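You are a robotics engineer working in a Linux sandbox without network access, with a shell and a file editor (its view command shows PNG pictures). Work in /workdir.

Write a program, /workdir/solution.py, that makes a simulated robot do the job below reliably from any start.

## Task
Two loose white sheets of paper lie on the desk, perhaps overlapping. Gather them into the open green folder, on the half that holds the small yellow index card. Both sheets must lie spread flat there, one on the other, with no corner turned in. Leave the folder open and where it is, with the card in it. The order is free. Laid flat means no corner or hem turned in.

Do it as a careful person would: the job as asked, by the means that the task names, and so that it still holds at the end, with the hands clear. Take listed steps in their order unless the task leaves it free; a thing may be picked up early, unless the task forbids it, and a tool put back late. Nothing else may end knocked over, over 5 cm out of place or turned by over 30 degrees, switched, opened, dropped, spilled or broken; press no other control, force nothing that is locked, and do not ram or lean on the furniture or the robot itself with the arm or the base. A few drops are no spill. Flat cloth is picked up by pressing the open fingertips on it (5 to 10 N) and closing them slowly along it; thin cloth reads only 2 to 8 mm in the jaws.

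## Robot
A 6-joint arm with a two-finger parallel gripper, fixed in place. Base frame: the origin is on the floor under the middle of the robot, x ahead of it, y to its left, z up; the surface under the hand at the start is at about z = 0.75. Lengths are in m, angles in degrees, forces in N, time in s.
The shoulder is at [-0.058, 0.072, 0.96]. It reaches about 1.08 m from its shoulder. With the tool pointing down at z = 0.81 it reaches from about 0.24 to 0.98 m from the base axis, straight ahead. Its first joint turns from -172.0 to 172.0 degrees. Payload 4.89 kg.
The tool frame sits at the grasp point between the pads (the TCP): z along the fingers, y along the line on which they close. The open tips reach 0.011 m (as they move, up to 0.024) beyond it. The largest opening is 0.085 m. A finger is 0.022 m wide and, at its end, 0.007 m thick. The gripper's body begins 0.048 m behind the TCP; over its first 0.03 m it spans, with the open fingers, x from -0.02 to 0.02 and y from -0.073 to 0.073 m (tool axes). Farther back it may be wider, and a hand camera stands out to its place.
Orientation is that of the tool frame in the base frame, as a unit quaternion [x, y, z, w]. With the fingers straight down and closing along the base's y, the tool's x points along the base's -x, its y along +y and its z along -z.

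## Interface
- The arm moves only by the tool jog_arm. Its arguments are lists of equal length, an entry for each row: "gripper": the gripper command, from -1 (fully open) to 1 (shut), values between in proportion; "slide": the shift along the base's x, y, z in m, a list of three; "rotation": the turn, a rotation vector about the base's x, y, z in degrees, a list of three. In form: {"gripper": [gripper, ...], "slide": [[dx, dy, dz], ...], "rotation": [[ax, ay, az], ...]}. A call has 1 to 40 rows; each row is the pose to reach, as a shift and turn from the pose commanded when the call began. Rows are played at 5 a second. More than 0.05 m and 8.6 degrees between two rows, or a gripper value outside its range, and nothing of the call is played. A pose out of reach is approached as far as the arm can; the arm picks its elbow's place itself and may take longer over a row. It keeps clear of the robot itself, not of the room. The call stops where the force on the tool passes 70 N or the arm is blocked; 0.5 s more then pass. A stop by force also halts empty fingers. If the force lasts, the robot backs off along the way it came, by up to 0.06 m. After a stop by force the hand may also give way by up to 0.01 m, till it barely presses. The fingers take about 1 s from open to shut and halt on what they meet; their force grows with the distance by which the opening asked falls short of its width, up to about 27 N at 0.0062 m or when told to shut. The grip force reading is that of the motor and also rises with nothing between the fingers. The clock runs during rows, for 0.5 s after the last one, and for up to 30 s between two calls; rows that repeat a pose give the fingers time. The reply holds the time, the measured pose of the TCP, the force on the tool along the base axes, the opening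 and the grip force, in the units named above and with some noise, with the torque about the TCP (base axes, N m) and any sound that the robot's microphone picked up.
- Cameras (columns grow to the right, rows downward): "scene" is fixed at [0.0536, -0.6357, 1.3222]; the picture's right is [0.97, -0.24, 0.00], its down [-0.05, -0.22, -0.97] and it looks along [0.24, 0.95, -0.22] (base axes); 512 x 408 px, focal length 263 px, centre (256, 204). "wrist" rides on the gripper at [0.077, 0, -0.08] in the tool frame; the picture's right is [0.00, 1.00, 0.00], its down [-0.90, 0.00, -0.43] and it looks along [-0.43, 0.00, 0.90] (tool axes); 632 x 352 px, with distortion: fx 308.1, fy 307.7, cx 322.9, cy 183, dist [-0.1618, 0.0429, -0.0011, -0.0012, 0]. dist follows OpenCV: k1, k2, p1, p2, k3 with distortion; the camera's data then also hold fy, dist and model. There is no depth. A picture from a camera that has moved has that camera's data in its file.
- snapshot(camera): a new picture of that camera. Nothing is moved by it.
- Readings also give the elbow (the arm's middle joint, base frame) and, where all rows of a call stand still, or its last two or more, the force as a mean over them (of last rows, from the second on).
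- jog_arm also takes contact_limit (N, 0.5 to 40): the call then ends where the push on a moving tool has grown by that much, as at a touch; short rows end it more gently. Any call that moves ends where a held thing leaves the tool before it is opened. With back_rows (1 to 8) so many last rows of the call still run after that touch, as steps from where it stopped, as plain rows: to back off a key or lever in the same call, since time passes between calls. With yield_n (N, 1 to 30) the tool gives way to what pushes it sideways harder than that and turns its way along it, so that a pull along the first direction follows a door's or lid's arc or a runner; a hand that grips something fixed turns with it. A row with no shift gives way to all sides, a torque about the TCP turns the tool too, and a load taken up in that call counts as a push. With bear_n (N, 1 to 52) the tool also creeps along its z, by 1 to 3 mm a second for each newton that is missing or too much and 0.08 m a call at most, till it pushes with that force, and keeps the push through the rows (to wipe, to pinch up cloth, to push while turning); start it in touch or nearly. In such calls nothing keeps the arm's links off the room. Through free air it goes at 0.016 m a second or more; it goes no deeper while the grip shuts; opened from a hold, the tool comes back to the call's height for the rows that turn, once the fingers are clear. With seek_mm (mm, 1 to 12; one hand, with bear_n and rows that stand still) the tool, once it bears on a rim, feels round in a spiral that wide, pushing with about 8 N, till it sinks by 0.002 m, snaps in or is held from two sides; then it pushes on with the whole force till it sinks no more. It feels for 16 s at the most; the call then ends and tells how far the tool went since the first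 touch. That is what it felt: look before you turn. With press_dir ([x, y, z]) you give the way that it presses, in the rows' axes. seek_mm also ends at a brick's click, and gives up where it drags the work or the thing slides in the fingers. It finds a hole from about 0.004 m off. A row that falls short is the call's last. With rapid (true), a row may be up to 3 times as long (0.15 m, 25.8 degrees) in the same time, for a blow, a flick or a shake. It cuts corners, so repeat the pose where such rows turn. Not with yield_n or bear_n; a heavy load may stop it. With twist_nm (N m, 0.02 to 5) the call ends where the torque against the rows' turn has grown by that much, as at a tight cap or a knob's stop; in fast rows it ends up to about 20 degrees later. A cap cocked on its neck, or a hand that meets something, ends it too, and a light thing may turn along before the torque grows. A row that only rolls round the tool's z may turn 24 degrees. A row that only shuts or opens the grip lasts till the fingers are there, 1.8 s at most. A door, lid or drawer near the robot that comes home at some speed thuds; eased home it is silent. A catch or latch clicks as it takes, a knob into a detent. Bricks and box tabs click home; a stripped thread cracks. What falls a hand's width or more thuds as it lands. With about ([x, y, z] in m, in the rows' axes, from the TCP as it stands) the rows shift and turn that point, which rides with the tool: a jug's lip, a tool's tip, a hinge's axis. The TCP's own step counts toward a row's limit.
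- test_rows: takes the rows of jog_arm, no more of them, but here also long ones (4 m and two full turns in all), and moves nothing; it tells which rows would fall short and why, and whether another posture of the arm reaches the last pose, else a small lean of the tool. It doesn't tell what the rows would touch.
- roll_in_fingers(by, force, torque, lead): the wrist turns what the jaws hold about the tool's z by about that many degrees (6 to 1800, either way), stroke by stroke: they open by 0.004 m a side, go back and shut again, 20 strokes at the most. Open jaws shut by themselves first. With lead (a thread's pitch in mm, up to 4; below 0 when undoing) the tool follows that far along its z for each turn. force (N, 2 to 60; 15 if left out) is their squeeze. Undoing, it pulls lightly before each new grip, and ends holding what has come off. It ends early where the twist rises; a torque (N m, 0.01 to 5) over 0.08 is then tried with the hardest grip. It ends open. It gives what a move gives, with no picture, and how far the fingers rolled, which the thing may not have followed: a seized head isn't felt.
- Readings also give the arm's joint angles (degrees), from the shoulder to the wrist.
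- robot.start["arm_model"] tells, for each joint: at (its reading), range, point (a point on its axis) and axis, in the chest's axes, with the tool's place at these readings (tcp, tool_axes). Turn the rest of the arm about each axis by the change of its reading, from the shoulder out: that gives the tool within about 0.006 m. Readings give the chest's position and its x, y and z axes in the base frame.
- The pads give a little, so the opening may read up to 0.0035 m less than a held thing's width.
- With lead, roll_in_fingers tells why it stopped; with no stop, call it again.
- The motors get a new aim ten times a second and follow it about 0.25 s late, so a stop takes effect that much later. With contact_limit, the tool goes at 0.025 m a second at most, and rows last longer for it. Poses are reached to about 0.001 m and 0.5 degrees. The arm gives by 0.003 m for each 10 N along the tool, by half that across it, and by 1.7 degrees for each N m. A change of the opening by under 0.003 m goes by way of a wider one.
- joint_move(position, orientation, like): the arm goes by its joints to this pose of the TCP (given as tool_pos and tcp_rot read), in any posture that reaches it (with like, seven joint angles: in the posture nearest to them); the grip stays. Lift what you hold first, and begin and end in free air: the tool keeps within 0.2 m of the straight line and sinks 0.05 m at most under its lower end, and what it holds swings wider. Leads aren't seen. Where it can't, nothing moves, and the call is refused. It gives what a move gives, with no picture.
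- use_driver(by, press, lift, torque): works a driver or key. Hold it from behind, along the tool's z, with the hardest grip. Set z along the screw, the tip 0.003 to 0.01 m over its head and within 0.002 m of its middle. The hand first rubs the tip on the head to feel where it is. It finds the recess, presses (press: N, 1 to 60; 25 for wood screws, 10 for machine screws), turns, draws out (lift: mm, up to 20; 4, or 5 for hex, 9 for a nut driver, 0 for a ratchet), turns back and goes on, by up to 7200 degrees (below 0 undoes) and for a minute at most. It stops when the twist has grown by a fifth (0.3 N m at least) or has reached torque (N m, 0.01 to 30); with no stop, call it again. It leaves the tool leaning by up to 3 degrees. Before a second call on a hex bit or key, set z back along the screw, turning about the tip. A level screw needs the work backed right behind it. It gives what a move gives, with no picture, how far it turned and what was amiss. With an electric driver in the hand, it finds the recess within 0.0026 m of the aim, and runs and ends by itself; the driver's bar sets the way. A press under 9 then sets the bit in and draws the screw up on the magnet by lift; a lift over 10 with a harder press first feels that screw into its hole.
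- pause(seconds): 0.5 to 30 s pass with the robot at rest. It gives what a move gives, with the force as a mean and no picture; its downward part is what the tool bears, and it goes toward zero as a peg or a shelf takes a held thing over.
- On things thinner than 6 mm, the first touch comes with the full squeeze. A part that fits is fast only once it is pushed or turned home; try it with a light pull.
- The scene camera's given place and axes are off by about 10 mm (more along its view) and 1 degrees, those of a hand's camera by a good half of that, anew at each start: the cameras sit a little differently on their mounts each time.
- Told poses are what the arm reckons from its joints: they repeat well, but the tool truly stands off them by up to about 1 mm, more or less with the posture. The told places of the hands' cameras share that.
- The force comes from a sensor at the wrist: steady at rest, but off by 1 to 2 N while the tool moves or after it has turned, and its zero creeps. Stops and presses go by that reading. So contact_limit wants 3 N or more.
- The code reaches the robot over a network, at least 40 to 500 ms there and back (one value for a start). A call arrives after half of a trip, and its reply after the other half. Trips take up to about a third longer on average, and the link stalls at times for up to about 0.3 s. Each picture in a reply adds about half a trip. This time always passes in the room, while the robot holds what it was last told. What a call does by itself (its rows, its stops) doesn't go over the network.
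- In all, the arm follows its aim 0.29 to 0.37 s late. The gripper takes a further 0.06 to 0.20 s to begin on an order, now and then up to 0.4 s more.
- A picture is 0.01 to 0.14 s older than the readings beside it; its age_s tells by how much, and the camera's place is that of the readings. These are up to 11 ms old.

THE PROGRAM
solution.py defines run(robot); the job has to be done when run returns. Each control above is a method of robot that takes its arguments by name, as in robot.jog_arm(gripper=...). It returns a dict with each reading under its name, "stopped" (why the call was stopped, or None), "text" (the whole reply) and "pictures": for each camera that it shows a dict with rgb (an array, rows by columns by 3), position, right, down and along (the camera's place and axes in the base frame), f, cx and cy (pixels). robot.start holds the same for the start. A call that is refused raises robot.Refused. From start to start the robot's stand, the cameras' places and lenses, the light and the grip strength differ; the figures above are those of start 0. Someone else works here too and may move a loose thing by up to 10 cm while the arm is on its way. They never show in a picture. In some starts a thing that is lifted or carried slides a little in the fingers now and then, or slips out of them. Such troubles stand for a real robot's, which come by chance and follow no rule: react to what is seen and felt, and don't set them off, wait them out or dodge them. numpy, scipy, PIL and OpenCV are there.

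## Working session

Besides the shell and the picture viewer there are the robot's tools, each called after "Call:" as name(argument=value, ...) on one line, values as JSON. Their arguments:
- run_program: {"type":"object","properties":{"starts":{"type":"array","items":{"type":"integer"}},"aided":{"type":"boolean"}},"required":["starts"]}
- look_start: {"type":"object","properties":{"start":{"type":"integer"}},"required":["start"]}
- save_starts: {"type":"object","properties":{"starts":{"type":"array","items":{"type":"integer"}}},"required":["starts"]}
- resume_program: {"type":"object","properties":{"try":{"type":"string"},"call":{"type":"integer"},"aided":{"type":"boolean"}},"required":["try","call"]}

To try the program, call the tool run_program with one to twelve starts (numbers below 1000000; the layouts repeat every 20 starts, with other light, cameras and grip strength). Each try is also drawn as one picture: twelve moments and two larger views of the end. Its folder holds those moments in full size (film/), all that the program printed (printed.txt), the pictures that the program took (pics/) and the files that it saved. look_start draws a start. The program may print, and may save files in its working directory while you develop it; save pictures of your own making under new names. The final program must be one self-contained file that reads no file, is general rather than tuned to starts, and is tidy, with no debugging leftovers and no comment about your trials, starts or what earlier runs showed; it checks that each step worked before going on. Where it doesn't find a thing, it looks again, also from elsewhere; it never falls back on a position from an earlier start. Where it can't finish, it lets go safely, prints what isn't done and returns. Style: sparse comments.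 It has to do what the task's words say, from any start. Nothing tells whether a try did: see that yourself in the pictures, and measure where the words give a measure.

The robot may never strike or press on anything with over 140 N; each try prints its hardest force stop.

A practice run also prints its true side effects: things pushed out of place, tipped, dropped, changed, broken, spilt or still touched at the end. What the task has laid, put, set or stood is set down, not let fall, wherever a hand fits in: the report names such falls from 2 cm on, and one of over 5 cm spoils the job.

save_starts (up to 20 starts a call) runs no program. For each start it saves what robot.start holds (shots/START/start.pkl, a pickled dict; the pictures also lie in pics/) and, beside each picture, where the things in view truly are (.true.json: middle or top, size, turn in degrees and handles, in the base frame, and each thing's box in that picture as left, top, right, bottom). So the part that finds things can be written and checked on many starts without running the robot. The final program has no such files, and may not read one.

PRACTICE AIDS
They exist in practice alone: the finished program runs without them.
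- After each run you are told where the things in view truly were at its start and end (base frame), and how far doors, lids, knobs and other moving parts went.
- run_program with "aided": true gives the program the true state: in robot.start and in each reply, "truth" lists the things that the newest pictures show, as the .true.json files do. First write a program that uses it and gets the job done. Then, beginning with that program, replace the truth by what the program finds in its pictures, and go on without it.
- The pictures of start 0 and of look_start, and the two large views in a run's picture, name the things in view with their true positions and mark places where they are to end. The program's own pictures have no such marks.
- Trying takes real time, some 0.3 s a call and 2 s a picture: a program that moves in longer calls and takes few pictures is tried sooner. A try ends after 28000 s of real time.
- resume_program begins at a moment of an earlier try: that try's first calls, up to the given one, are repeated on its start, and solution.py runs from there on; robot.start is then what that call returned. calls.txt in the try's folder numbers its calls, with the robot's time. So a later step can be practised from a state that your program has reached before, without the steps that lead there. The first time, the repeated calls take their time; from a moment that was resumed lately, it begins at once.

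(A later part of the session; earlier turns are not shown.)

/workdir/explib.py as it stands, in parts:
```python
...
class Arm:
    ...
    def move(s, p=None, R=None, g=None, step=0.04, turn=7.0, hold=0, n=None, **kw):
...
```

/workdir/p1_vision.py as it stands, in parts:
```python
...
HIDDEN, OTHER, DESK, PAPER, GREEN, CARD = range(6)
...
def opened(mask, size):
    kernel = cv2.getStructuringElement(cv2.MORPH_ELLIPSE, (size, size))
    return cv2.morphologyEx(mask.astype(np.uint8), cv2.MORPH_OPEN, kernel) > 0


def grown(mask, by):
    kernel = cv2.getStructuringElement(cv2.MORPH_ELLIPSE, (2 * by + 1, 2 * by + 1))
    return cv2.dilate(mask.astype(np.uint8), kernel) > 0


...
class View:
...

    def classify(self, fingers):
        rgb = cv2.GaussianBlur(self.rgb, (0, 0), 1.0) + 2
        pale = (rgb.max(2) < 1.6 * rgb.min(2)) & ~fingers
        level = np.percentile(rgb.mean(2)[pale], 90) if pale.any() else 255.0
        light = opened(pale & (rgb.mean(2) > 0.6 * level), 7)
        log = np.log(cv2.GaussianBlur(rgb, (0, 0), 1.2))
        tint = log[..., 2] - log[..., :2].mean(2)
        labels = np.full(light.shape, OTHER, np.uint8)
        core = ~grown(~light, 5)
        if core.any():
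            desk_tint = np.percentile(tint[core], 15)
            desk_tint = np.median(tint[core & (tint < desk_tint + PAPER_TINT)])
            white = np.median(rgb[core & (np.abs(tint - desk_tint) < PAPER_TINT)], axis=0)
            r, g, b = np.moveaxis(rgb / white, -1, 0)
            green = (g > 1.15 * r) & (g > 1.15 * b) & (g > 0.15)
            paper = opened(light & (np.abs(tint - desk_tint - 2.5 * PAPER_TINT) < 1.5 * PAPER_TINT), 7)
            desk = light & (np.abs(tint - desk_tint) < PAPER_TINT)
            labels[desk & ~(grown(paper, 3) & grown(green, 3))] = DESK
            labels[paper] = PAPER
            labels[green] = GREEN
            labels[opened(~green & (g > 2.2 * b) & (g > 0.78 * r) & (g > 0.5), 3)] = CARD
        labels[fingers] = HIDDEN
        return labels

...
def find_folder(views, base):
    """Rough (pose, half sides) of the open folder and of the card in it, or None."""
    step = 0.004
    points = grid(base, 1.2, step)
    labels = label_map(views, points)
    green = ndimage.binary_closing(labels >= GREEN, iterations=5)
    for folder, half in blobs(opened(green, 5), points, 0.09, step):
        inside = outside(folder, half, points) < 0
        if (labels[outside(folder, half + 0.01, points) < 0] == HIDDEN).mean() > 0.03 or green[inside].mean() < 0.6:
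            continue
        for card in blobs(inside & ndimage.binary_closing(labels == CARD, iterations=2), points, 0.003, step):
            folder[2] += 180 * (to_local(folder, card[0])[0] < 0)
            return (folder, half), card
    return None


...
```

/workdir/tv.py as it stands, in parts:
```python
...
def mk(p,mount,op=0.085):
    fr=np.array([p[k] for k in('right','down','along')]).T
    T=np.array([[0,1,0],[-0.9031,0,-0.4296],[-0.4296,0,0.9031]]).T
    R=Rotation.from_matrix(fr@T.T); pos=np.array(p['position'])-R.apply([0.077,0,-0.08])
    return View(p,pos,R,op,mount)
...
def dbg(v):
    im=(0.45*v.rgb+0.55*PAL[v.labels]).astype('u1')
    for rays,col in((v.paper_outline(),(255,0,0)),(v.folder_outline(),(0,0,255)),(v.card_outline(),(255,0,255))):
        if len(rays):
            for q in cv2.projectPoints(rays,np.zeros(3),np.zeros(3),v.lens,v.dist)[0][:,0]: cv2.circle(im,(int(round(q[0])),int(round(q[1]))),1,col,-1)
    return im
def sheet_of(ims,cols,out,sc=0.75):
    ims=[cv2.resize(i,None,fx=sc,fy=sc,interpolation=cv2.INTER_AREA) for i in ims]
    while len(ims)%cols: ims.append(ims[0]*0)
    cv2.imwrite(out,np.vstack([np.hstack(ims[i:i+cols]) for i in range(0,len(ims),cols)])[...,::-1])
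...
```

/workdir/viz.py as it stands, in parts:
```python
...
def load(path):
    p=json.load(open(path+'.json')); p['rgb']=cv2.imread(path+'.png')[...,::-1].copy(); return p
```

View /workdir/pics/a.png

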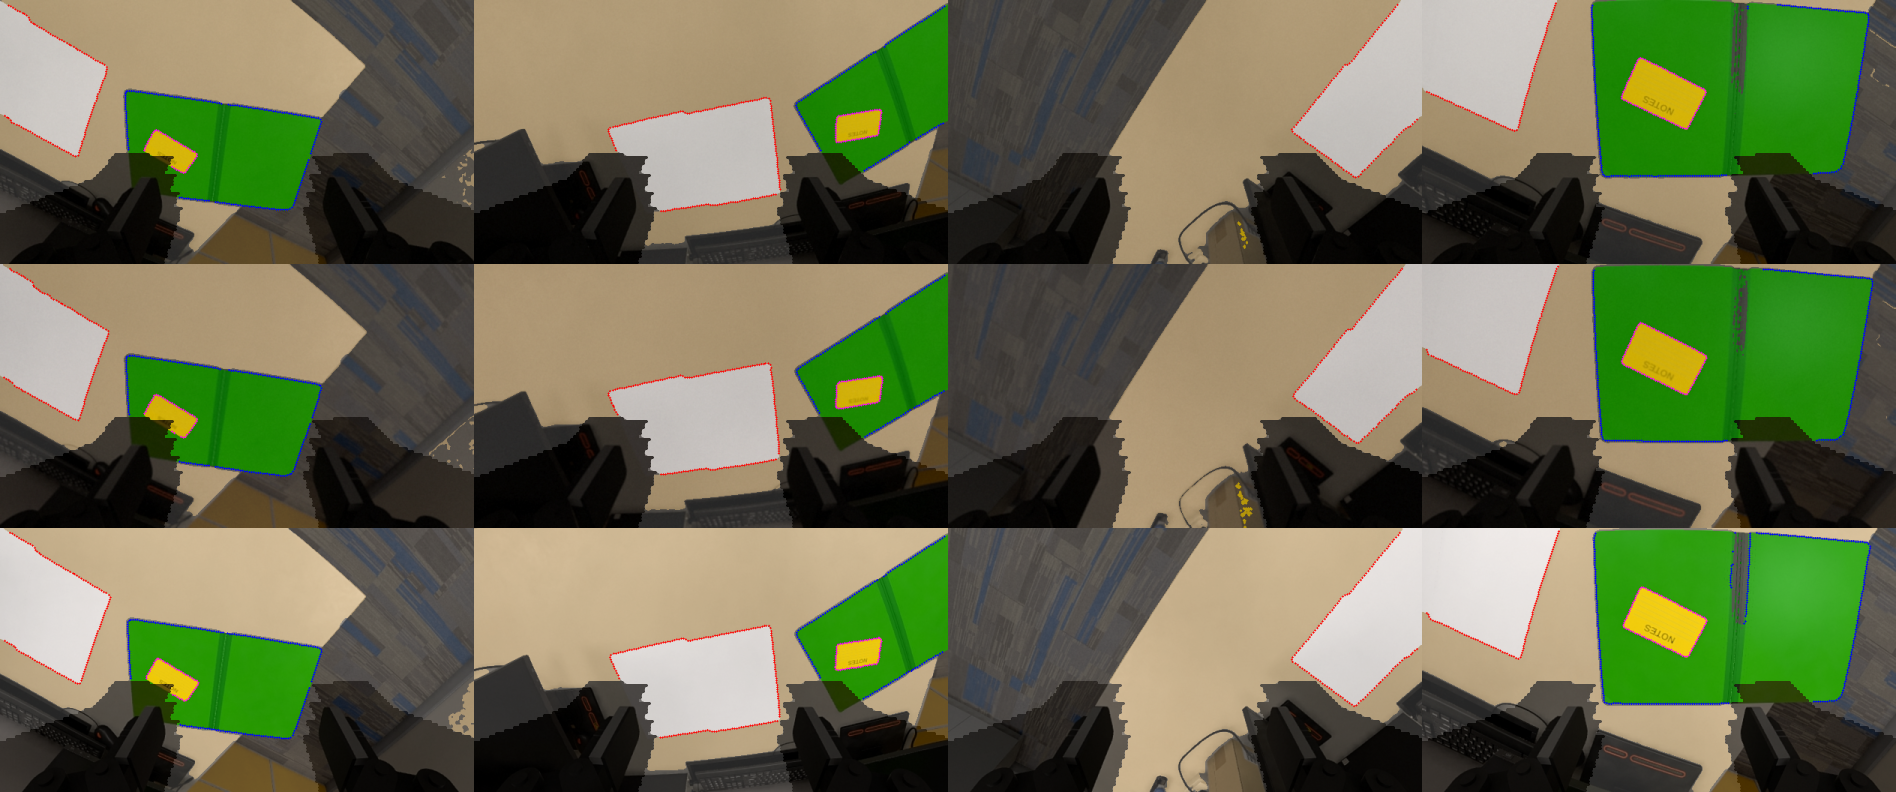

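View /workdir/pics/b.png

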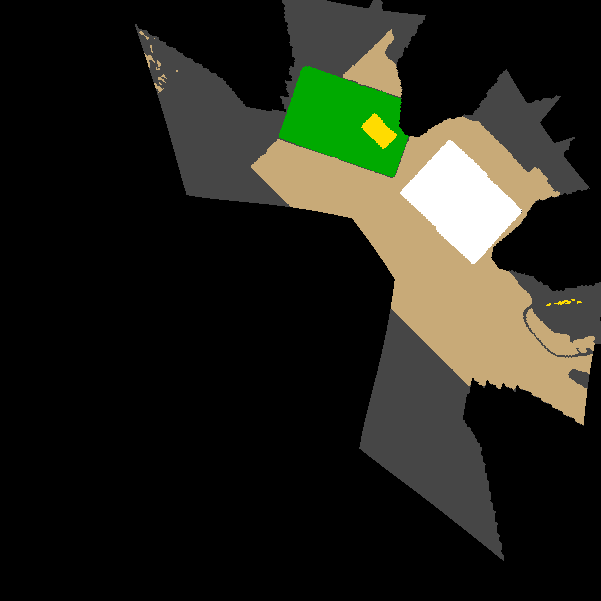

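```bash
cd /workdir && python3 - <<'E'
s=open('p1_vision.py').read()
s=s.replace("        pale = (rgb.max(2) < 1.6 * rgb.min(2)) & ~fingers\n","        pale = (rgb.max(2) < 1.6 * rgb.min(2)) & ~near_fingers\n")
s=s.replace("def classify(self, fingers):","def classify(self, near_fingers):")
s=s.replace("        labels[fingers] = HIDDEN\n","        labels[near_fingers & grown(opened((labels == OTHER) & ~light, 5), 4)] = HIDDEN\n")
s=s.replace("== HIDDEN).mean() > 0.03 or","== HIDDEN).mean() > 0.15 or")
open('p1_vision.py','w').write(s)
E
python3 tv.py
```

```text
2 rough [2.52000e-01 7.17000e-01 3.40821e+02] [0.247 0.156] [0.065 0.04 ]
  mount [-0.3  2.7 -0.3] [0.05 0.17 0.11] folder [2.51600e-01 7.19300e-01 3.41007e+02] [0.2448 0.1534] true half centre in folder frame [1.273e-01 1.000e-04] card [  0.372    0.6783 134.9897] [0.0639 0.0385]
  edge [ 0.2282  0.1678 44.9339] t 0.6
    fan35 [(np.float64(0.6), np.float64(1.0)), (np.float64(0.9), np.float64(0.85))] 
    sheets [(np.float64(0.8), np.float64(1.0)), (np.float64(0.6), np.float64(0.95))] 
    staged [(np.float64(0.5), np.float64(1.0)), (np.float64(1.3), np.float64(0.39))] 
    overhang [(np.float64(0.4), np.float64(0.99)), (np.float64(1.7), np.float64(0.12))] 
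    laid [(np.float64(0.7), np.float64(1.0)), (np.float64(8.1), np.float64(0.0))] [ 0.0008 -0.0002 -0.1411]
    laid2 [(np.float64(0.6), np.float64(1.0)), (np.float64(8.1), np.float64(0.0))] [ 0.0004 -0.0005 -0.0966]
    sheets [(np.float64(0.5), np.float64(0.78)), (np.float64(0.6), np.float64(0.99))] 
    staged [(np.float64(8.1), np.float64(0.0)), (np.float64(2.2), np.float64(0.87))] 
    overhang [(np.float64(8.1), np.float64(0.0)), (np.float64(0.7), np.float64(0.99))] 
    laid [(np.float64(0.6), np.float64(1.0)), (np.float64(1.5), np.float64(1.0))] [ 0.0003 -0.0007 -0.1888]
    laid2 [(np.float64(0.4), np.float64(1.0)), (np.float64(1.1), np.float64(1.0))] [0.0007 0.0001 0.0642]
5 rough [2.53000e-01 7.22000e-01 3.40594e+02] [0.248 0.158] [0.065 0.04 ]
  mount [ 6.7 -0.8 -1. ] [-0.16 -0.47 -0.47] folder [2.503000e-01 7.197000e-01 3.410226e+02] [0.2449 0.1532] true half centre in folder frame [0.1284 0.0011] card [  0.3711   0.6786 134.9857] [0.0643 0.0388]
  edge [ 0.2276  0.1678 45.0301] t 0.6
    fan35 [(np.float64(0.5), np.float64(1.0)), (np.float64(0.5), np.float64(0.85))] 
    sheets [(np.float64(0.5), np.float64(1.0)), (np.float64(1.2), np.float64(0.95))] 
    staged [(np.float64(0.5), np.float64(1.0)), (np.float64(0.7), np.float64(0.53))] 
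    overhang [(np.float64(0.4), np.float64(0.98)), (np.float64(2.3), np.float64(0.24))] 
    laid [(np.float64(1.3), np.float64(1.0)), (np.float64(8.1), np.float64(0.0))] [ 1.100e-03 -2.000e-04 -2.087e-01]
    laid2 [(np.float64(1.2), np.float64(1.0)), (np.float64(8.1), np.float64(0.0))] [0.0014 0.     0.0268]
    sheets [(np.float64(1.7), np.float64(0.79)), (np.float64(1.0), np.float64(1.0))] 
    staged [(np.float64(984.5), np.float64(0.0)), (np.float64(3.0), np.float64(0.86))] 
    overhang [(np.float64(8.1), np.float64(0.0)), (np.float64(1.0), np.float64(0.99))] 
    laid [(np.float64(1.0), np.float64(1.0)), (np.float64(0.8), np.float64(1.0))] [ 0.0011 -0.0003 -0.1055]
    laid2 [(np.float64(0.8), np.float64(1.0)), (np.float64(0.7), np.float64(1.0))] [0.0013 0.0005 0.2886]
16 rough [2.52000e-01 7.17000e-01 3.40656e+02] [0.246 0.154] [0.064 0.04 ]
  mount [ 1.1  0.6 -6.4] [-0.29 -0.16 -0.21] folder [2.516000e-01 7.200000e-01 3.409607e+02] [0.2451 0.1537] true half centre in folder frame [ 0.1275 -0.0004] card [  0.3721   0.6788 134.996 ] [0.0639 0.0384]
  edge [ 0.2283  0.168  44.9513] t 0.5
    fan35 [(np.float64(0.6), np.float64(1.0)), (np.float64(0.1), np.float64(0.87))] 
    sheets [(np.float64(0.9), np.float64(1.0)), (np.float64(0.8), np.float64(0.95))] 
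    staged [(np.float64(0.1), np.float64(1.0)), (np.float64(1.0), np.float64(0.38))] 
    overhang [(np.float64(1.2), np.float64(0.99)), (np.float64(1.1), np.float64(0.11))] 
    laid [(np.float64(1.0), np.float64(1.0)), (np.float64(0.6), np.float64(0.15))] [ 0.0012  0.0002 -0.1772]
    laid2 [(np.float64(0.9), np.float64(1.0)), (np.float64(1.6), np.float64(0.16))] [ 0.0008 -0.     -0.1504]
    sheets [(np.float64(1.4), np.float64(0.81)), (np.float64(0.5), np.float64(1.0))] 
    staged [(np.float64(8.1), np.float64(0.0)), (np.float64(0.6), np.float64(0.99))] 
    overhang [(np.float64(830.1), np.float64(0.0)), (np.float64(309.5), np.float64(0.99))] 
    laid [(np.float64(3.5), np.float64(1.0)), (np.float64(4.2), np.float64(1.0))] [ 0.0006 -0.     -0.1056]
    laid2 [(np.float64(1.4), np.float64(1.0)), (np.float64(0.5), np.float64(1.0))] [ 0.0002  0.0001 -0.0056]
0 rough [3.28000e-01 7.27000e-01 3.40974e+02] [0.252 0.161] [0.065 0.045]
  mount [ 2.8 -5.5  5.3] [0.19 0.08 0.61] folder [3.21900e-01 7.18800e-01 3.40974e+02] [0.2448 0.1534] true half centre in folder frame [0.1278 0.0009] card [  0.4424   0.6776 134.9978] [0.064  0.0386]
  edge [ 0.263   0.2021 44.8632] t 0.5
7 rough [2.87000e-01 7.58000e-01 3.41175e+02] [0.25  0.157] [0.066 0.041]
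  mount [ 0.3 -6.3  6.6] [-0.49  0.04  0.06] folder [2.847000e-01 7.540000e-01 3.411091e+02] [0.2447 0.1533] true half centre in folder frame [0.1286 0.0017] card [  0.4053   0.7132 135.0902] [0.0641 0.0387]
  edge [ 0.2618  0.2023 45.0692] t 0.5
13 rough [2.850e-01 7.560e-01 3.412e+02] [0.25  0.159] [0.064 0.041]
  mount [-3.8  5.1  6.8] [0.16 0.05 0.14] folder [2.877000e-01 7.557000e-01 3.410272e+02] [0.2451 0.1538] true half centre in folder frame [ 0.1263 -0.0007] card [  0.4082   0.7146 135.0231] [0.0639 0.0384]
  edge [ 0.264   0.2036 44.9448] t 0.5
```

```bash
cd /workdir && cat > tv0.py <<'E'
from tv import *
base=np.array([0.06,0]); ims=[]
TR=pickle.load(open(f'runs/004_start16/tr.pkl','rb')); mount=np.zeros(6)
print([(k,t[0]) for k,t in enumerate(TR)])
for k,(tag,p,tr) in enumerate(TR):
    if k>=18 and tag in('staged','overhang','shut','turned','entry','pull','down','back','laid'):
        v=mk(p,mount,0 if tag in('shut','turned','entry','pull','down') else 0.085)
        ims+=[dbg(v) if tag in('staged','overhang','laid') else p['rgb']]
sheet_of(ims,3,'pics/a.png',1.0)
E
python3 tv0.py
```

```text
[(0, 'fan80'), (1, 'fan35'), (2, 'fan-10'), (3, 'folder0'), (4, 'folder1'), (5, 'sheets'), (6, 'staged'), (7, 'overhang'), (8, 'shut'), (9, 'turned'), (10, 'entry'), (11, 'pull'), (12, 'down'), (13, 'back'), (14, 'laid'), (15, 'nudged'), (16, 'nudged'), (17, 'laid2'), (18, 'sheets'), (19, 'staged'), (20, 'overhang'), (21, 'shut'), (22, 'turned'), (23, 'entry'), (24, 'pull'), (25, 'down'), (26, 'back'), (27, 'laid'), (28, 'nudged'), (29, 'nudged'), (30, 'laid2')]
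```

View /workdir/pics/a.png

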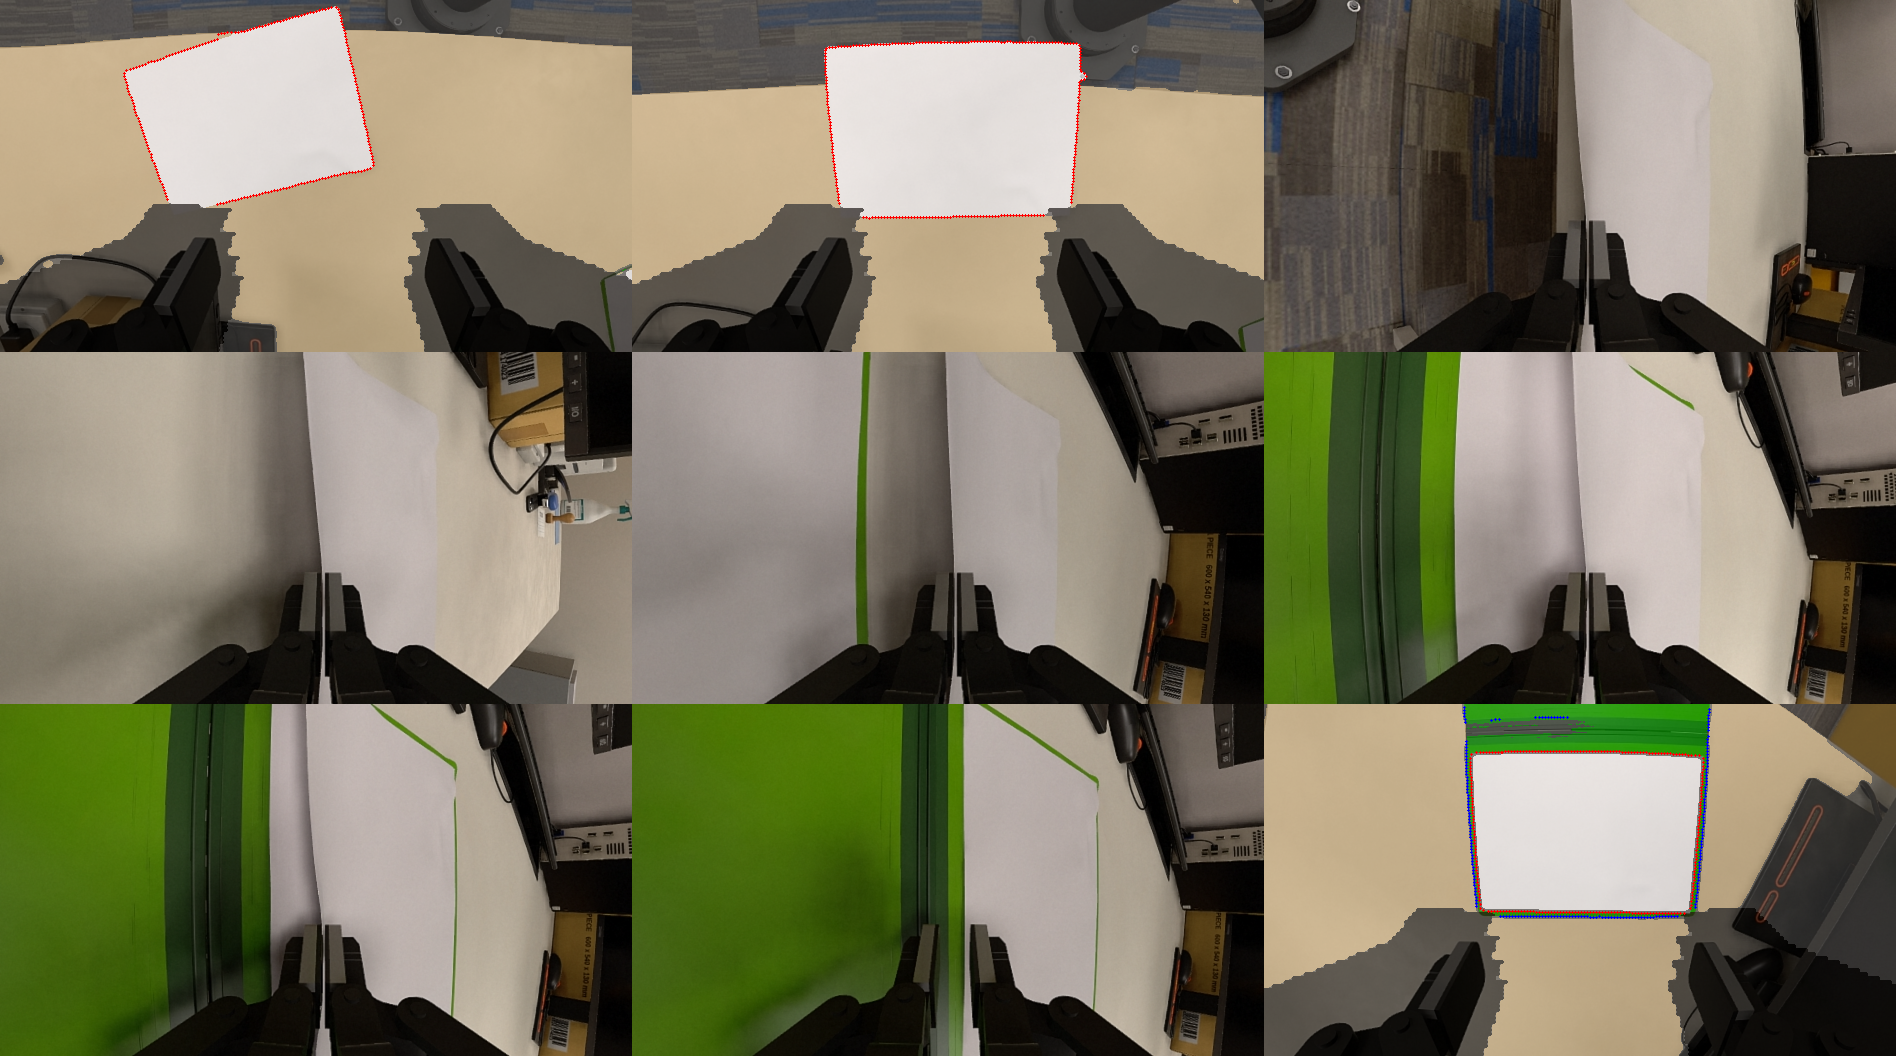

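```bash
cd /workdir && for s in 16 5; do echo == $s; grep -v -E '^(look|fan|touch|pre|in |scoop|open|back|down|pull|entry)' runs/004_start$s/log.txt | sed -e 's/| fold.*//' -e 's/ j \[.*\]//' | cut -c1-200; done
```

```text
== 16
   fan80 | sheet 0.6328 0.4700 47.0 top 0.752 op 1.00 
   fan35 | sheet 0.6328 0.4700 47.0 top 0.752 op 1.00 
   fan-10 | sheet 0.6328 0.4700 47.0 top 0.752 op 1.00 
   folder0 | sheet 0.6328 0.4700 47.0 top 0.752 op 1.00 
   folder1 | sheet 0.6328 0.4700 47.0 top 0.752 op 1.00 
   sheets | sheet 0.6328 0.4700 47.0 top 0.752 op 1.00 
bear t=31.3 [0.5977, 0.4986, 0.773] F [-0.4, -0.9, 6.1] op 0.0429 0.7 
drag t=35.5 [0.4211, 0.2154, 0.7734] F [0.6, 1.0, 4.5] op 0.0429 0.3 
drag t=39.9 [0.6164, -0.0083, 0.7728] F [0.3, 3.6, 5.6] op 0.0423 0.0 
   staged | sheet 0.5930 -0.0452 -37.1 top 0.751 op 1.00 
bear t=52.9 [0.5933, -0.0459, 0.773] F [-0.5, 0.4, 5.2] op 0.0429 0.3 
drag t=54.7 [0.5536, -0.0729, 0.7728] F [1.2, 1.2, 4.3] op 0.0423 0.2 
   overhang | sheet 0.5530 -0.0727 -44.7 top 0.752 op 1.00 
shut t=71.8 [0.4842, -0.1411, 0.7903] F [2.4, 2.4, 0.4] op 0.0015 20.9 
   shut | sheet 0.5560 -0.0687 -45.2 top 0.786 op 1.00 
carry t=74.4 [0.5666, -0.0579, 0.7984] F [1.7, 1.6, 0.7] op 0.0015 20.5 
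carry t=79.6 [0.574, 0.0625, 0.7981] F [2.3, 4.3, 1.5] op 0.0015 21.3 
   turned | sheet 0.6512 -0.0025 -130.0 top 0.794 op 0.99 
carry t=84.2 [0.3549, 0.3229, 0.7987] F [2.8, 4.4, 1.4] op 0.0015 21.1 
   entry | sheet 0.5545 0.5288 -110.9 top 0.804 op 0.97 
   pull | sheet 0.4027 0.6663 -109.6 top 0.794 op 1.00 
   down | sheet 0.3770 0.6757 -109.5 top 0.781 op 1.00 
   back | sheet 0.3788 0.6750 -109.8 top 0.754 op 1.00 
   laid | sheet 0.3788 0.6750 -109.8 top 0.754 op 1.00 
bear t=113.2 [0.3388, 0.5843, 0.7741] F [-0.3, -0.1, 2.5] op 0.0423 0.1 
nudge t=115.2 [0.3496, 0.57, 0.7738] F [-1.0, 1.0, 3.9] op 0.0423 0.2 
   nudged | sheet 0.3840 0.6630 -106.2 top 0.754 op 1.00 
bear t=123.4 [0.3392, 0.5832, 0.7739] F [-1.0, -0.8, 4.3] op 0.0423 0.1 
nudge t=125.3 [0.3291, 0.5968, 0.7739] F [0.2, -0.5, 1.9] op 0.0423 0.1 
   nudged | sheet 0.3790 0.6745 -109.9 top 0.754 op 1.00 
   laid2 | sheet 0.3790 0.6745 -109.9 top 0.754 op 1.00 
   sheets | sheet 0.3790 0.6745 -109.9 top 0.754 op 1.00 
bear t=144.2 [0.663, 0.4738, 0.7733] F [-0.1, 0.7, 2.4] op 0.0432 0.3 stopped in row 3: the held thing left the tool; the commanded pose is now the measured one
drag t=149.0 [0.514, 0.1242, 0.7717] F [1.1, 2.0, 8.9] op 0.0441 1.4 
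drag t=151.6 [0.6151, -0.0088, 0.7729] F [-0.3, 1.5, 4.3] op 0.042 0.5 
   staged | sheet 0.3790 0.6745 -109.9 top 0.754 op 1.00 
bear t=165.3 [0.6599, -0.1097, 0.7727] F [-1.3, 0.2, 4.2] op 0.0429 0.2 
drag t=168.5 [0.5536, -0.0733, 0.7728] F [1.1, -0.5, 4.8] op 0.0429 0.5 
   overhang | sheet 0.3790 0.6745 -109.9 top 0.754 op 1.00 
shut t=185.7 [0.4849, -0.1426, 0.7897] F [2.1, 2.1, 1.0] op 0.0015 20.3 
   shut | sheet 0.3790 0.6745 -109.9 top 0.754 op 1.00 
carry t=188.3 [0.5666, -0.0578, 0.7983] F [1.4, 2.2, 0.7] op 0.0015 21.3 
carry t=193.5 [0.5736, 0.0627, 0.7978] F [2.6, 5.2, 1.5] op 0.0015 20.7 
   turned | sheet 0.3790 0.6745 -109.9 top 0.754 op 1.00 
carry t=198.1 [0.3551, 0.3235, 0.7987] F [2.8, 4.8, 1.4] op 0.0015 20.8 
   entry | sheet 0.3790 0.6745 -109.9 top 0.754 op 1.00 
   pull | sheet 0.3775 0.6750 -109.5 top 0.754 op 1.00 
   down | sheet 0.3775 0.6750 -109.5 top 0.754 op 1.00 
   back | sheet 0.3775 0.6750 -109.5 top 0.754 op 1.00 
   laid | sheet 0.3775 0.6750 -109.5 top 0.754 op 1.00 
bear t=226.7 [0.3389, 0.5843, 0.7741] F [-0.7, -0.9, 4.7] op 0.0423 0.3 
nudge t=228.7 [0.349, 0.57, 0.7742] F [-0.8, 1.0, 2.5] op 0.042 0.1 
   nudged | sheet 0.3830 0.6630 -106.4 top 0.754 op 1.00 
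bear t=236.8 [0.3402, 0.5835, 0.774] F [-0.1, -1.1, 4.5] op 0.042 0.1 
nudge t=238.8 [0.3293, 0.5973, 0.7741] F [0.6, -0.8, 2.4] op 0.042 0.1 
   nudged | sheet 0.3770 0.6745 -109.7 top 0.754 op 1.00 
   laid2 | sheet 0.3770 0.6745 -109.7 top 0.754 op 1.00 
== 5
   fan80 | sheet 0.6328 0.4705 47.1 top 0.752 op 1.00 
   fan35 | sheet 0.6328 0.4705 47.1 top 0.752 op 1.00 
   fan-10 | sheet 0.6328 0.4705 47.1 top 0.752 op 1.00 
   folder0 | sheet 0.6328 0.4705 47.1 top 0.752 op 1.00 
   folder1 | sheet 0.6328 0.4705 47.1 top 0.752 op 1.00 
   sheets | sheet 0.6328 0.4705 47.1 top 0.752 op 1.00 
bear t=32.6 [0.5969, 0.4994, 0.7734] F [-0.7, 0.2, 4.2] op 0.0429 0.1 
drag t=36.9 [0.4214, 0.2163, 0.7734] F [1.0, 0.7, 4.8] op 0.0429 0.8 
drag t=41.3 [0.6167, -0.0088, 0.7731] F [-0.9, 2.5, 4.6] op 0.0425 0.7 
   staged | sheet 0.5925 -0.0425 -34.4 top 0.751 op 1.00 
bear t=54.8 [0.5929, -0.0425, 0.7728] F [-0.7, 0.3, 5.8] op 0.0429 0.5 
drag t=56.6 [0.5544, -0.0716, 0.7731] F [0.7, 1.2, 4.5] op 0.0429 0.3 
   overhang | sheet 0.5540 -0.0717 -44.9 top 0.752 op 1.00 
shut t=74.3 [0.4848, -0.14, 0.7902] F [-1.0, 1.3, -2.6] op 0.0016 31.0 
   shut | sheet 0.5570 -0.0682 -45.5 top 0.786 op 0.99 
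carry t=77.0 [0.5673, -0.0579, 0.7982] F [-1.4, 0.8, -2.5] op 0.0016 30.4 
carry t=82.3 [0.5744, 0.062, 0.798] F [-0.2, 1.8, -3.1] op 0.0016 31.2 
   turned | sheet 0.6540 0.0000 -126.5 top 0.802 op 0.99 
carry t=87.0 [0.3552, 0.3233, 0.7986] F [0.0, 1.6, -2.5] op 0.0016 30.7 
   entry | sheet 0.5547 0.5298 -110.2 top 0.804 op 0.98 
   pull | sheet 0.4037 0.6670 -109.6 top 0.794 op 1.00 
   down | sheet 0.3780 0.6765 -109.5 top 0.780 op 1.00 
   back | sheet 0.3778 0.6763 -109.6 top 0.754 op 1.00 
   laid | sheet 0.3778 0.6763 -109.6 top 0.754 op 1.00 
bear t=116.5 [0.3386, 0.5846, 0.774] F [-0.2, -0.5, 4.0] op 0.0429 0.7 
nudge t=118.5 [0.349, 0.5699, 0.7742] F [-0.5, 0.8, 2.2] op 0.0429 0.2 
   nudged | sheet 0.3835 0.6643 -106.4 top 0.754 op 1.00 
bear t=127.0 [0.3398, 0.5848, 0.774] F [0.3, 0.5, 4.2] op 0.0429 0.2 
nudge t=129.1 [0.329, 0.5985, 0.774] F [0.1, -0.8, 2.7] op 0.0429 0.4 
   nudged | sheet 0.3775 0.6755 -110.1 top 0.754 op 1.00 
   laid2 | sheet 0.3775 0.6755 -110.1 top 0.754 op 1.00 
   sheets | sheet 0.3775 0.6755 -110.1 top 0.754 op 1.00 
bear t=146.3 [0.6804, 0.3702, 0.7712] F [-0.2, 0.2, 3.9] op 0.0437 0.0 
drag t=150.6 [0.5734, 0.0638, 0.7713] F [1.6, 2.6, 5.7] op 0.0441 1.1 
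drag t=155.7 [0.6165, -0.0087, 0.7724] F [0.0, 4.2, 4.9] op 0.0437 1.2 
   staged | sheet 0.3775 0.6755 -110.1 top 0.754 op 1.00 
bear t=169.1 [0.5418, -0.0904, 0.7728] F [-1.3, 0.4, 4.8] op 0.0429 0.1 
drag t=170.8 [0.5535, -0.0724, 0.773] F [-0.7, -0.4, 4.4] op 0.0425 0.1 
   overhang | sheet 0.3775 0.6755 -110.1 top 0.754 op 1.00 
shut t=188.4 [0.4845, -0.1432, 0.7904] F [-1.2, 0.9, -2.8] op 0.0016 30.8 
   shut | sheet 0.3775 0.6755 -110.1 top 0.754 op 1.00 
carry t=191.1 [0.5679, -0.057, 0.7981] F [-1.4, 0.2, -2.6] op 0.0016 30.8 
carry t=196.3 [0.5747, 0.0628, 0.7982] F [-0.1, 1.4, -3.0] op 0.0016 30.9 
   turned | sheet 0.3775 0.6755 -110.1 top 0.754 op 1.00 
carry t=201.1 [0.3557, 0.3249, 0.7987] F [0.0, 1.0, -3.5] op 0.0016 30.5 
   entry | sheet 0.3775 0.6755 -110.1 top 0.754 op 1.00 
   pull | sheet 0.3765 0.6757 -109.7 top 0.754 op 1.00 
   down | sheet 0.3765 0.6757 -109.7 top 0.754 op 1.00 
   back | sheet 0.3765 0.6757 -109.7 top 0.754 op 1.00 
   laid | sheet 0.3765 0.6757 -109.7 top 0.754 op 1.00 
bear t=230.8 [0.3394, 0.5853, 0.7739] F [-0.7, -0.7, 4.4] op 0.0429 0.0 
nudge t=232.8 [0.3502, 0.5709, 0.7742] F [-0.6, 1.1, 3.6] op 0.0429 0.2 
   nudged | sheet 0.3825 0.6638 -106.4 top 0.754 op 1.00 
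bear t=241.4 [0.3399, 0.5844, 0.7741] F [-0.8, -0.7, 4.4] op 0.0429 0.3 
nudge t=243.4 [0.3292, 0.5984, 0.7741] F [1.0, -1.5, 4.2] op 0.0429 0.8 
   nudged | sheet 0.3755 0.6757 -109.1 top 0.754 op 1.00 
   laid2 | sheet 0.3755 0.6757 -109.1 top 0.754 op 1.00 
```

```bash
cd /workdir && for s in 16 5 2; do echo == $s; grep -E '^(look|touch|   (fan35|sheets|staged|overhang|laid ))' runs/004_start$s/log.txt | sed -e 's/| fold [^|]*//' -e 's/| card [^|]*//' -e 's/ j \[.*\]//' -e 's/ F \[.*\] op.*\.[0-9] / /'| cut -c1-220; done
```

```text
== 16
   fan35 | sheet 0.6328 0.4700 47.0 top 0.752 op 1.00 | sheet 0.7785 0.3235 47.6 top 0.752 op 1.00
look t=17.3 [0.3805, 0.7034, 1.0568] 
look t=21.4 [0.3978, 0.6692, 1.0583] 
look t=24.4 [0.6825, 0.4301, 1.1467] 
   sheets | sheet 0.6328 0.4700 47.0 top 0.752 op 1.00 | sheet 0.7785 0.3235 47.6 top 0.752 op 1.00
touch t=29.9 [0.5977, 0.4978, 0.7734] stopped in row 2: the force on the tool changed by as much as was asked; the commanded pose now lies on the row's line, as far along as the tool got
look t=46.2 [0.6144, -0.0114, 1.0562] 
   staged | sheet 0.5930 -0.0452 -37.1 top 0.751 op 1.00 | sheet 0.7705 0.3110 55.8 top 0.751 op 1.00
touch t=51.5 [0.5933, -0.0457, 0.773] stopped in row 5: the force on the tool changed by as much as was asked; the commanded pose now lies on the row's line, as far along as the tool got
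look t=59.3 [0.5663, -0.0574, 1.0163] 
   overhang | sheet 0.5530 -0.0727 -44.7 top 0.752 op 1.00 | sheet 0.7705 0.3110 55.8 top 0.751 op 1.00
look t=105.2 [0.3966, 0.6696, 1.0561] 
   laid | sheet 0.3788 0.6750 -109.8 top 0.754 op 1.00 | sheet 0.7485 0.4025 -1.7 top 0.751 op 1.00 
touch t=111.8 [0.3387, 0.5843, 0.7741] stopped in row 5: the force on the tool changed by as much as was asked; the commanded pose now lies on the row's line, as far along as the tool got
touch t=122.0 [0.3391, 0.583, 0.774] stopped in row 5: the force on the tool changed by as much as was asked; the commanded pose now lies on the row's line, as far along as the tool got
look t=131.9 [0.3968, 0.6697, 1.0563] 
look t=136.3 [0.7058, 0.4084, 1.1344] 
   sheets | sheet 0.3790 0.6745 -109.9 top 0.754 op 1.00 | sheet 0.7485 0.4025 -1.7 top 0.751 op 1.00
touch t=143.1 [0.6639, 0.4739, 0.7721] stopped in row 3: the force on the tool changed by as much as was asked; the commanded pose now lies on the row's line, as far along as the tool got
look t=158.6 [0.6151, -0.0115, 1.0569] 
   staged | sheet 0.3790 0.6745 -109.9 top 0.754 op 1.00 | sheet 0.6593 -0.1095 -31.1 top 0.755 op 1.00
touch t=163.9 [0.6598, -0.1097, 0.7728] stopped in row 5: the force on the tool changed by as much as was asked; the commanded pose now lies on the row's line, as far along as the tool got
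look t=173.1 [0.5664, -0.0572, 1.0163] 
   overhang | sheet 0.3790 0.6745 -109.9 top 0.754 op 1.00 | sheet 0.5528 -0.0730 -44.0 top 0.755 op 1.00
look t=218.7 [0.3967, 0.67, 1.0564] 
   laid | sheet 0.3775 0.6750 -109.5 top 0.754 op 1.00 | sheet 0.3765 0.6767 -109.5 top 0.758 op 1.00 
touch t=225.3 [0.3388, 0.5843, 0.7742] stopped in row 5: the force on the tool changed by as much as was asked; the commanded pose now lies on the row's line, as far along as the tool got
touch t=235.4 [0.3401, 0.5835, 0.7741] stopped in row 5: the force on the tool changed by as much as was asked; the commanded pose now lies on the row's line, as far along as the tool got
look t=245.4 [0.3973, 0.6694, 1.0563] 
== 5
   fan35 | sheet 0.6328 0.4705 47.1 top 0.752 op 1.00 | sheet 0.7785 0.3235 47.6 top 0.752 op 1.00
look t=18.4 [0.3805, 0.7043, 1.0575] 
look t=22.5 [0.398, 0.67, 1.0579] 
look t=25.6 [0.6818, 0.4314, 1.1456] 
   sheets | sheet 0.6328 0.4705 47.1 top 0.752 op 1.00 | sheet 0.7785 0.3235 47.6 top 0.752 op 1.00
touch t=31.2 [0.5968, 0.4993, 0.7735] stopped in row 2: the force on the tool changed by as much as was asked; the commanded pose now lies on the row's line, as far along as the tool got
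look t=47.9 [0.6152, -0.0102, 1.0562] 
   staged | sheet 0.5925 -0.0425 -34.4 top 0.751 op 1.00 | sheet 0.7480 0.2730 73.8 top 0.751 op 1.00
touch t=53.4 [0.5927, -0.0424, 0.7729] stopped in row 5: the force on the tool changed by as much as was asked; the commanded pose now lies on the row's line, as far along as the tool got
look t=61.4 [0.5673, -0.0578, 1.0164] 
   overhang | sheet 0.5540 -0.0717 -44.9 top 0.752 op 1.00 | sheet 0.7480 0.2730 73.8 top 0.751 op 1.00
look t=108.2 [0.3964, 0.6699, 1.0561] 
   laid | sheet 0.3778 0.6763 -109.6 top 0.754 op 1.00 | sheet 0.7662 0.2993 69.8 top 0.751 op 1.00 
touch t=115.0 [0.3385, 0.5845, 0.7741] stopped in row 5: the force on the tool changed by as much as was asked; the commanded pose now lies on the row's line, as far along as the tool got
touch t=125.6 [0.3396, 0.5847, 0.774] stopped in row 5: the force on the tool changed by as much as was asked; the commanded pose now lies on the row's line, as far along as the tool got
look t=135.9 [0.3975, 0.6701, 1.0563] 
look t=139.4 [0.7059, 0.4077, 1.1341] 
   sheets | sheet 0.3775 0.6755 -110.1 top 0.754 op 1.00 | sheet 0.7662 0.2993 69.8 top 0.751 op 1.00
touch t=144.9 [0.6807, 0.37, 0.771] stopped in row 2: the force on the tool changed by as much as was asked; the commanded pose now lies on the row's line, as far along as the tool got
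look t=162.2 [0.6154, -0.0103, 1.0564] 
   staged | sheet 0.3775 0.6755 -110.1 top 0.754 op 1.00 | sheet 0.5415 -0.0902 -23.0 top 0.753 op 1.00
touch t=167.7 [0.5417, -0.0904, 0.7729] stopped in row 5: the force on the tool changed by as much as was asked; the commanded pose now lies on the row's line, as far along as the tool got
look t=175.5 [0.5678, -0.0567, 1.0159] 
   overhang | sheet 0.3775 0.6755 -110.1 top 0.754 op 1.00 | sheet 0.5515 -0.0735 -43.6 top 0.752 op 1.00
look t=222.5 [0.3975, 0.671, 1.0561] 
   laid | sheet 0.3765 0.6757 -109.7 top 0.754 op 1.00 | sheet 0.3780 0.6775 -109.7 top 0.755 op 1.00 
touch t=229.3 [0.3394, 0.5852, 0.774] stopped in row 5: the force on the tool changed by as much as was asked; the commanded pose now lies on the row's line, as far along as the tool got
touch t=239.9 [0.3398, 0.5843, 0.7741] stopped in row 5: the force on the tool changed by as much as was asked; the commanded pose now lies on the row's line, as far along as the tool got
look t=250.2 [0.3967, 0.67, 1.0561] 
== 2
   fan35 | sheet 0.6328 0.4700 47.0 top 0.752 op 1.00 | sheet 0.7785 0.3235 47.6 top 0.752 op 1.00
look t=18.7 [0.3806, 0.7034, 1.0577] 
look t=23.0 [0.3974, 0.669, 1.0576] 
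look t=27.1 [0.681, 0.4311, 1.1464] 
   sheets | sheet 0.6328 0.4700 47.0 top 0.752 op 1.00 | sheet 0.7785 0.3235 47.6 top 0.752 op 1.00
touch t=33.8 [0.5978, 0.498, 0.7735] stopped in row 2: the force on the tool changed by as much as was asked; the commanded pose now lies on the row's line, as far along as the tool got
look t=50.7 [0.6136, -0.0114, 1.0556] 
   staged | sheet 0.5970 -0.0420 -35.6 top 0.751 op 1.00 | sheet 0.7730 0.3053 61.7 top 0.751 op 1.00
touch t=56.4 [0.5967, -0.042, 0.773] stopped in row 5: the force on the tool changed by as much as was asked; the commanded pose now lies on the row's line, as far along as the tool got
look t=64.7 [0.5669, -0.0579, 1.0166] 
   overhang | sheet 0.5530 -0.0727 -44.9 top 0.752 op 1.00 | sheet 0.7730 0.3053 61.7 top 0.751 op 1.00
look t=113.9 [0.3964, 0.669, 1.0564] 
   laid | sheet 0.3785 0.6760 -109.5 top 0.754 op 1.00 | sheet 0.7920 0.2925 72.4 top 0.751 op 1.00 
touch t=121.0 [0.3389, 0.5837, 0.7742] stopped in row 5: the force on the tool changed by as much as was asked; the commanded pose now lies on the row's line, as far along as the tool got
touch t=132.0 [0.3398, 0.5831, 0.7741] stopped in row 5: the force on the tool changed by as much as was asked; the commanded pose now lies on the row's line, as far along as the tool got
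look t=142.6 [0.3962, 0.6693, 1.056] 
look t=146.6 [0.7059, 0.408, 1.1347] 
   sheets | sheet 0.3770 0.6752 -109.7 top 0.754 op 1.00 | sheet 0.7920 0.2925 72.4 top 0.751 op 1.00
touch t=152.4 [0.7066, 0.3638, 0.7714] stopped in row 2: the force on the tool changed by as much as was asked; the commanded pose now lies on the row's line, as far along as the tool got
look t=169.9 [0.6146, -0.0116, 1.0564] 
   staged | sheet 0.3770 0.6752 -109.7 top 0.754 op 1.00 | sheet 0.5312 -0.0765 -30.0 top 0.752 op 1.00
touch t=175.6 [0.5317, -0.0767, 0.7732] stopped in row 5: the force on the tool changed by as much as was asked; the commanded pose now lies on the row's line, as far along as the tool got
look t=183.4 [0.5679, -0.0578, 1.0161] 
   overhang | sheet 0.3770 0.6752 -109.7 top 0.754 op 1.00 | sheet 0.5515 -0.0735 -44.2 top 0.752 op 1.00
look t=232.3 [0.3977, 0.6692, 1.0559] 
   laid | sheet 0.3755 0.6757 -109.1 top 0.754 op 1.00 | sheet 0.3775 0.6790 -109.5 top 0.755 op 1.00 
touch t=239.3 [0.3395, 0.5838, 0.7743] stopped in row 5: the force on the tool changed by as much as was asked; the commanded pose now lies on the row's line, as far along as the tool got
touch t=250.3 [0.3394, 0.5832, 0.7742] stopped in row 5: the force on the tool changed by as much as was asked; the commanded pose now lies on the row's line, as far along as the tool got
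look t=260.9 [0.3973, 0.6693, 1.0567] 
```

```bash
cd /workdir && cat > e4.py <<'E'
def run(robot):
    a = Arm(robot)
    print([k for k in robot.start])
    r = robot.test_rows(gripper=[-1,-1], slide=[[0,0,0.05],[0.1,0,0.05]], rotation=[[0,0,0],[0,0,30]]); print('A', {k:v for k,v in r.items() if k not in('truth',)})
    r = robot.test_rows(gripper=[-1,-1,-1], slide=[[0,0,0.05],[0.7,0.3,0.25],[0,0,0]], rotation=[[0,0,0],[0,0,30],[0,0,0]]); print('B', {k:v for k,v in r.items() if k not in('truth',)})
    r = robot.test_rows(gripper=[-1]*4, slide=[[0,0,0.0]]*4, rotation=[[0,0,0],[0,0,-90],[0,0,-170],[0,0,-260]]); print('C', {k:v for k,v in r.items() if k not in('truth',)})
    for i in range(2):
        r = a.move(g=1, n=8, hold=3); print('shut', r['opening'], r['finger_force'], r['text'][:600])
        r = robot.pause(seconds=0.5); print('shut', r['opening'], r['finger_force'])
        r = a.move(g=-0.2, n=3)
    r = a.move([0.8,0.5,1.2]); print('D', r['stopped'], r['text'][:700])
    r = robot.pause(seconds=0.5); print(r['tool_pos'])
E
cat explib.py e4.py > solution.py
```

```text
(no output)
```

Call:
run_program(starts=[0], aided=true)

```text
start 0: the program ran to its end; ended at 19 s after 11 calls; force stops 0; side effects: none; picture: runs/005_start0/film.png
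truly, at the start (base frame, m): sheet of paper middle [0.704, 0.47, 0.751], its own corners [[0.526, 0.433, 0.75], [0.679, 0.29, 0.75], [0.882, 0.507, 0.752], [0.728, 0.65, 0.751]], 100% lying open; open folder top [0.443, 0.678, 0.751], turned -19.0 degrees; sheet of paper middle [0.849, 0.323, 0.751], its own corners [[0.672, 0.285, 0.75], [0.826, 0.143, 0.75], [1.027, 0.362, 0.751], [0.872, 0.504, 0.752]], 100% lying open; folder cover middle [0.212, 0.758, 0.751], turned to 180.0 degrees (shut 0.0, open 180.0); green folder middle [0.438, 0.68, 0.753], turned -19.0 degrees; index card middle [0.443, 0.678, 0.752], turned -45.0 degrees
truly, at the end (base frame, m): sheet of paper middle [0.704, 0.47, 0.751], its own corners [[0.526, 0.433, 0.75], [0.679, 0.29, 0.75], [0.882, 0.507, 0.752], [0.728, 0.65, 0.751]], 100% lying open; open folder top [0.443, 0.678, 0.751], turned -19.0 degrees; sheet of paper middle [0.849, 0.323, 0.751], its own corners [[0.672, 0.285, 0.75], [0.826, 0.143, 0.75], [1.027, 0.362, 0.751], [0.872, 0.504, 0.752]], 100% lying open; left monitor power key middle [0.741, 0.78, 0.875], slid to -0.0 (shut 0.0, open 0.002); left monitor brighter key middle [0.722, 0.797, 0.875], slid to -0.0 (shut 0.0, open 0.002); left monitor dimmer key middle [0.705, 0.812, 0.875], slid to -0.0 (shut 0.0, open 0.002)
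truly, parts that move: folder cover turns from 0 (shut) to 180 (open) degrees: 180 at the start, 180 to 180 on the way, 180 at the end; left monitor power key slides from 0 (shut) to 2 (open) mm: -0 at the start, -0 to -0 on the way, -0 at the end; left monitor brighter key slides from 0 (shut) to 2 (open) mm: -0 at the start, -0 to -0 on the way, -0 at the end; left monitor dimmer key slides from 0 (shut) to 2 (open) mm: -0 at the start, -0 to -0 on the way, -0 at the end
rce', 'joint angles', 'elbow', 'chest position', 'chest axes', 'truth', 'pictures', 'arm_model']
A {'stopped': None, 'text': 'every row is in reach', 'every row is in reach': '', 'pictures': {}}
B {'stopped': None, 'text': 'would fall short: row 2, 3 (row 2: joint 3 at its end (1 is at the shoulder); short by 0.543 m and 21.0 degrees; another posture of the arm reaches the last pose)', 'would fall short': 'row 2, 3 (row 2: joint 3 at its end (1 is at the shoulder); short by 0.543 m and 21.0 degrees; another posture of the arm reaches the last pose)', 'pictures': {}}
C {'stopped': None, 'text': 'would fall short: row 3, 4 (row 3: joint 6 at its end (1 is at the shoulder); short by 0.001 m and 53.0 degrees; another posture of the arm reaches the last pose)', 'would fall short': 'row 3, 4 (row 3: joint 6 at its end (1 is at the shoulder); short by 0.001 m and 53.0 degrees; another posture of the arm reaches the last pose)', 'pictures': {}}
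shut 0.0 20.4 time: 4.8
tool_pos: [0.2596, 0.5864, 1.0549]
tcp_rot: [0.0, 1.0, 0.0, 0.0]
force: [0.0, 0.4, 0.7]
mean force: [0.01, 0.03, 0.33]
wrist_torque: [-0.06, 0.02, -0.01]
opening: 0.0
finger_force: 20.4
joint angles: [58.7, 16.3, 0.0, 84.2, 100.5, 90.0, 58.7]
elbow: [0.1161, 0.105, 1.3679]
joints allow a turn about the tool's z of: [110.0, -230.0]
chest position: [-0.0, -0.0002, 0.9601]
chest axes: [[1.0, 0.0, 0.0], [0.0, 1.0, 0.0], [0.0, 0.0, 1.0]]
shut 0.0 20.4
shut 0.0 21.7 time: 11.3
tool_pos: [0.2596, 0.5864, 1.0549]
tcp_rot: [0.0, 1.0, 0.0, 0.0]
force: [0.3, 0.3, 0.1]
mean force: [0.23, -0.07, 0.29]
wrist_torque: [-0.07, 0.04, 0.01]
opening: 0.0
finger_force: 21.7
joint angles: [58.7, 16.3, 0.0, 84.2, 100.5, 90.0, 58.7]
elbow: [0.1161, 0.105, 1.3679]
joints allow a turn about the tool's z of: [110.0, -230.0]
chest position: [-0.0, -0.0002, 0.9601]
chest axes: [[1.0, 0.0, 0.0], [0.0, 1.0, 0.0], [0.0, 0.0, 1.0]]
shut 0.0 22.4
D None time: 17.9
tool_pos: [0.6645, 0.521, 1.1633]
tcp_rot: [0.0, 1.0, 0.002, 0.002]
force: [0.0, 0.2, 0.1]
wrist_torque: [-0.04, 0.01, 0.01]
opening: 0.0513
finger_force: 0.1
joint angles: [31.1, 56.2, 0.0, 1.7, 58.2, 89.9, 31.1]
elbow: [0.359, 0.1879, 1.1961]
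out of reach, approached as far as the arm can: row 12 (row 12: joint 3 at its end (1 is at the shoulder); short by 0.029 m and 0.0 degrees)
joints allow a turn about the tool's z of: [140.0, -200.0]
chest position: [-0.0, -0.0002, 0.9601]
chest axes: [[1.0, -0.0001, 0.0], [0.0001, 1.0, 0.0], [0.0, 0.0, 1.0]]
[0.6642, 0.521, 1.1631]
```

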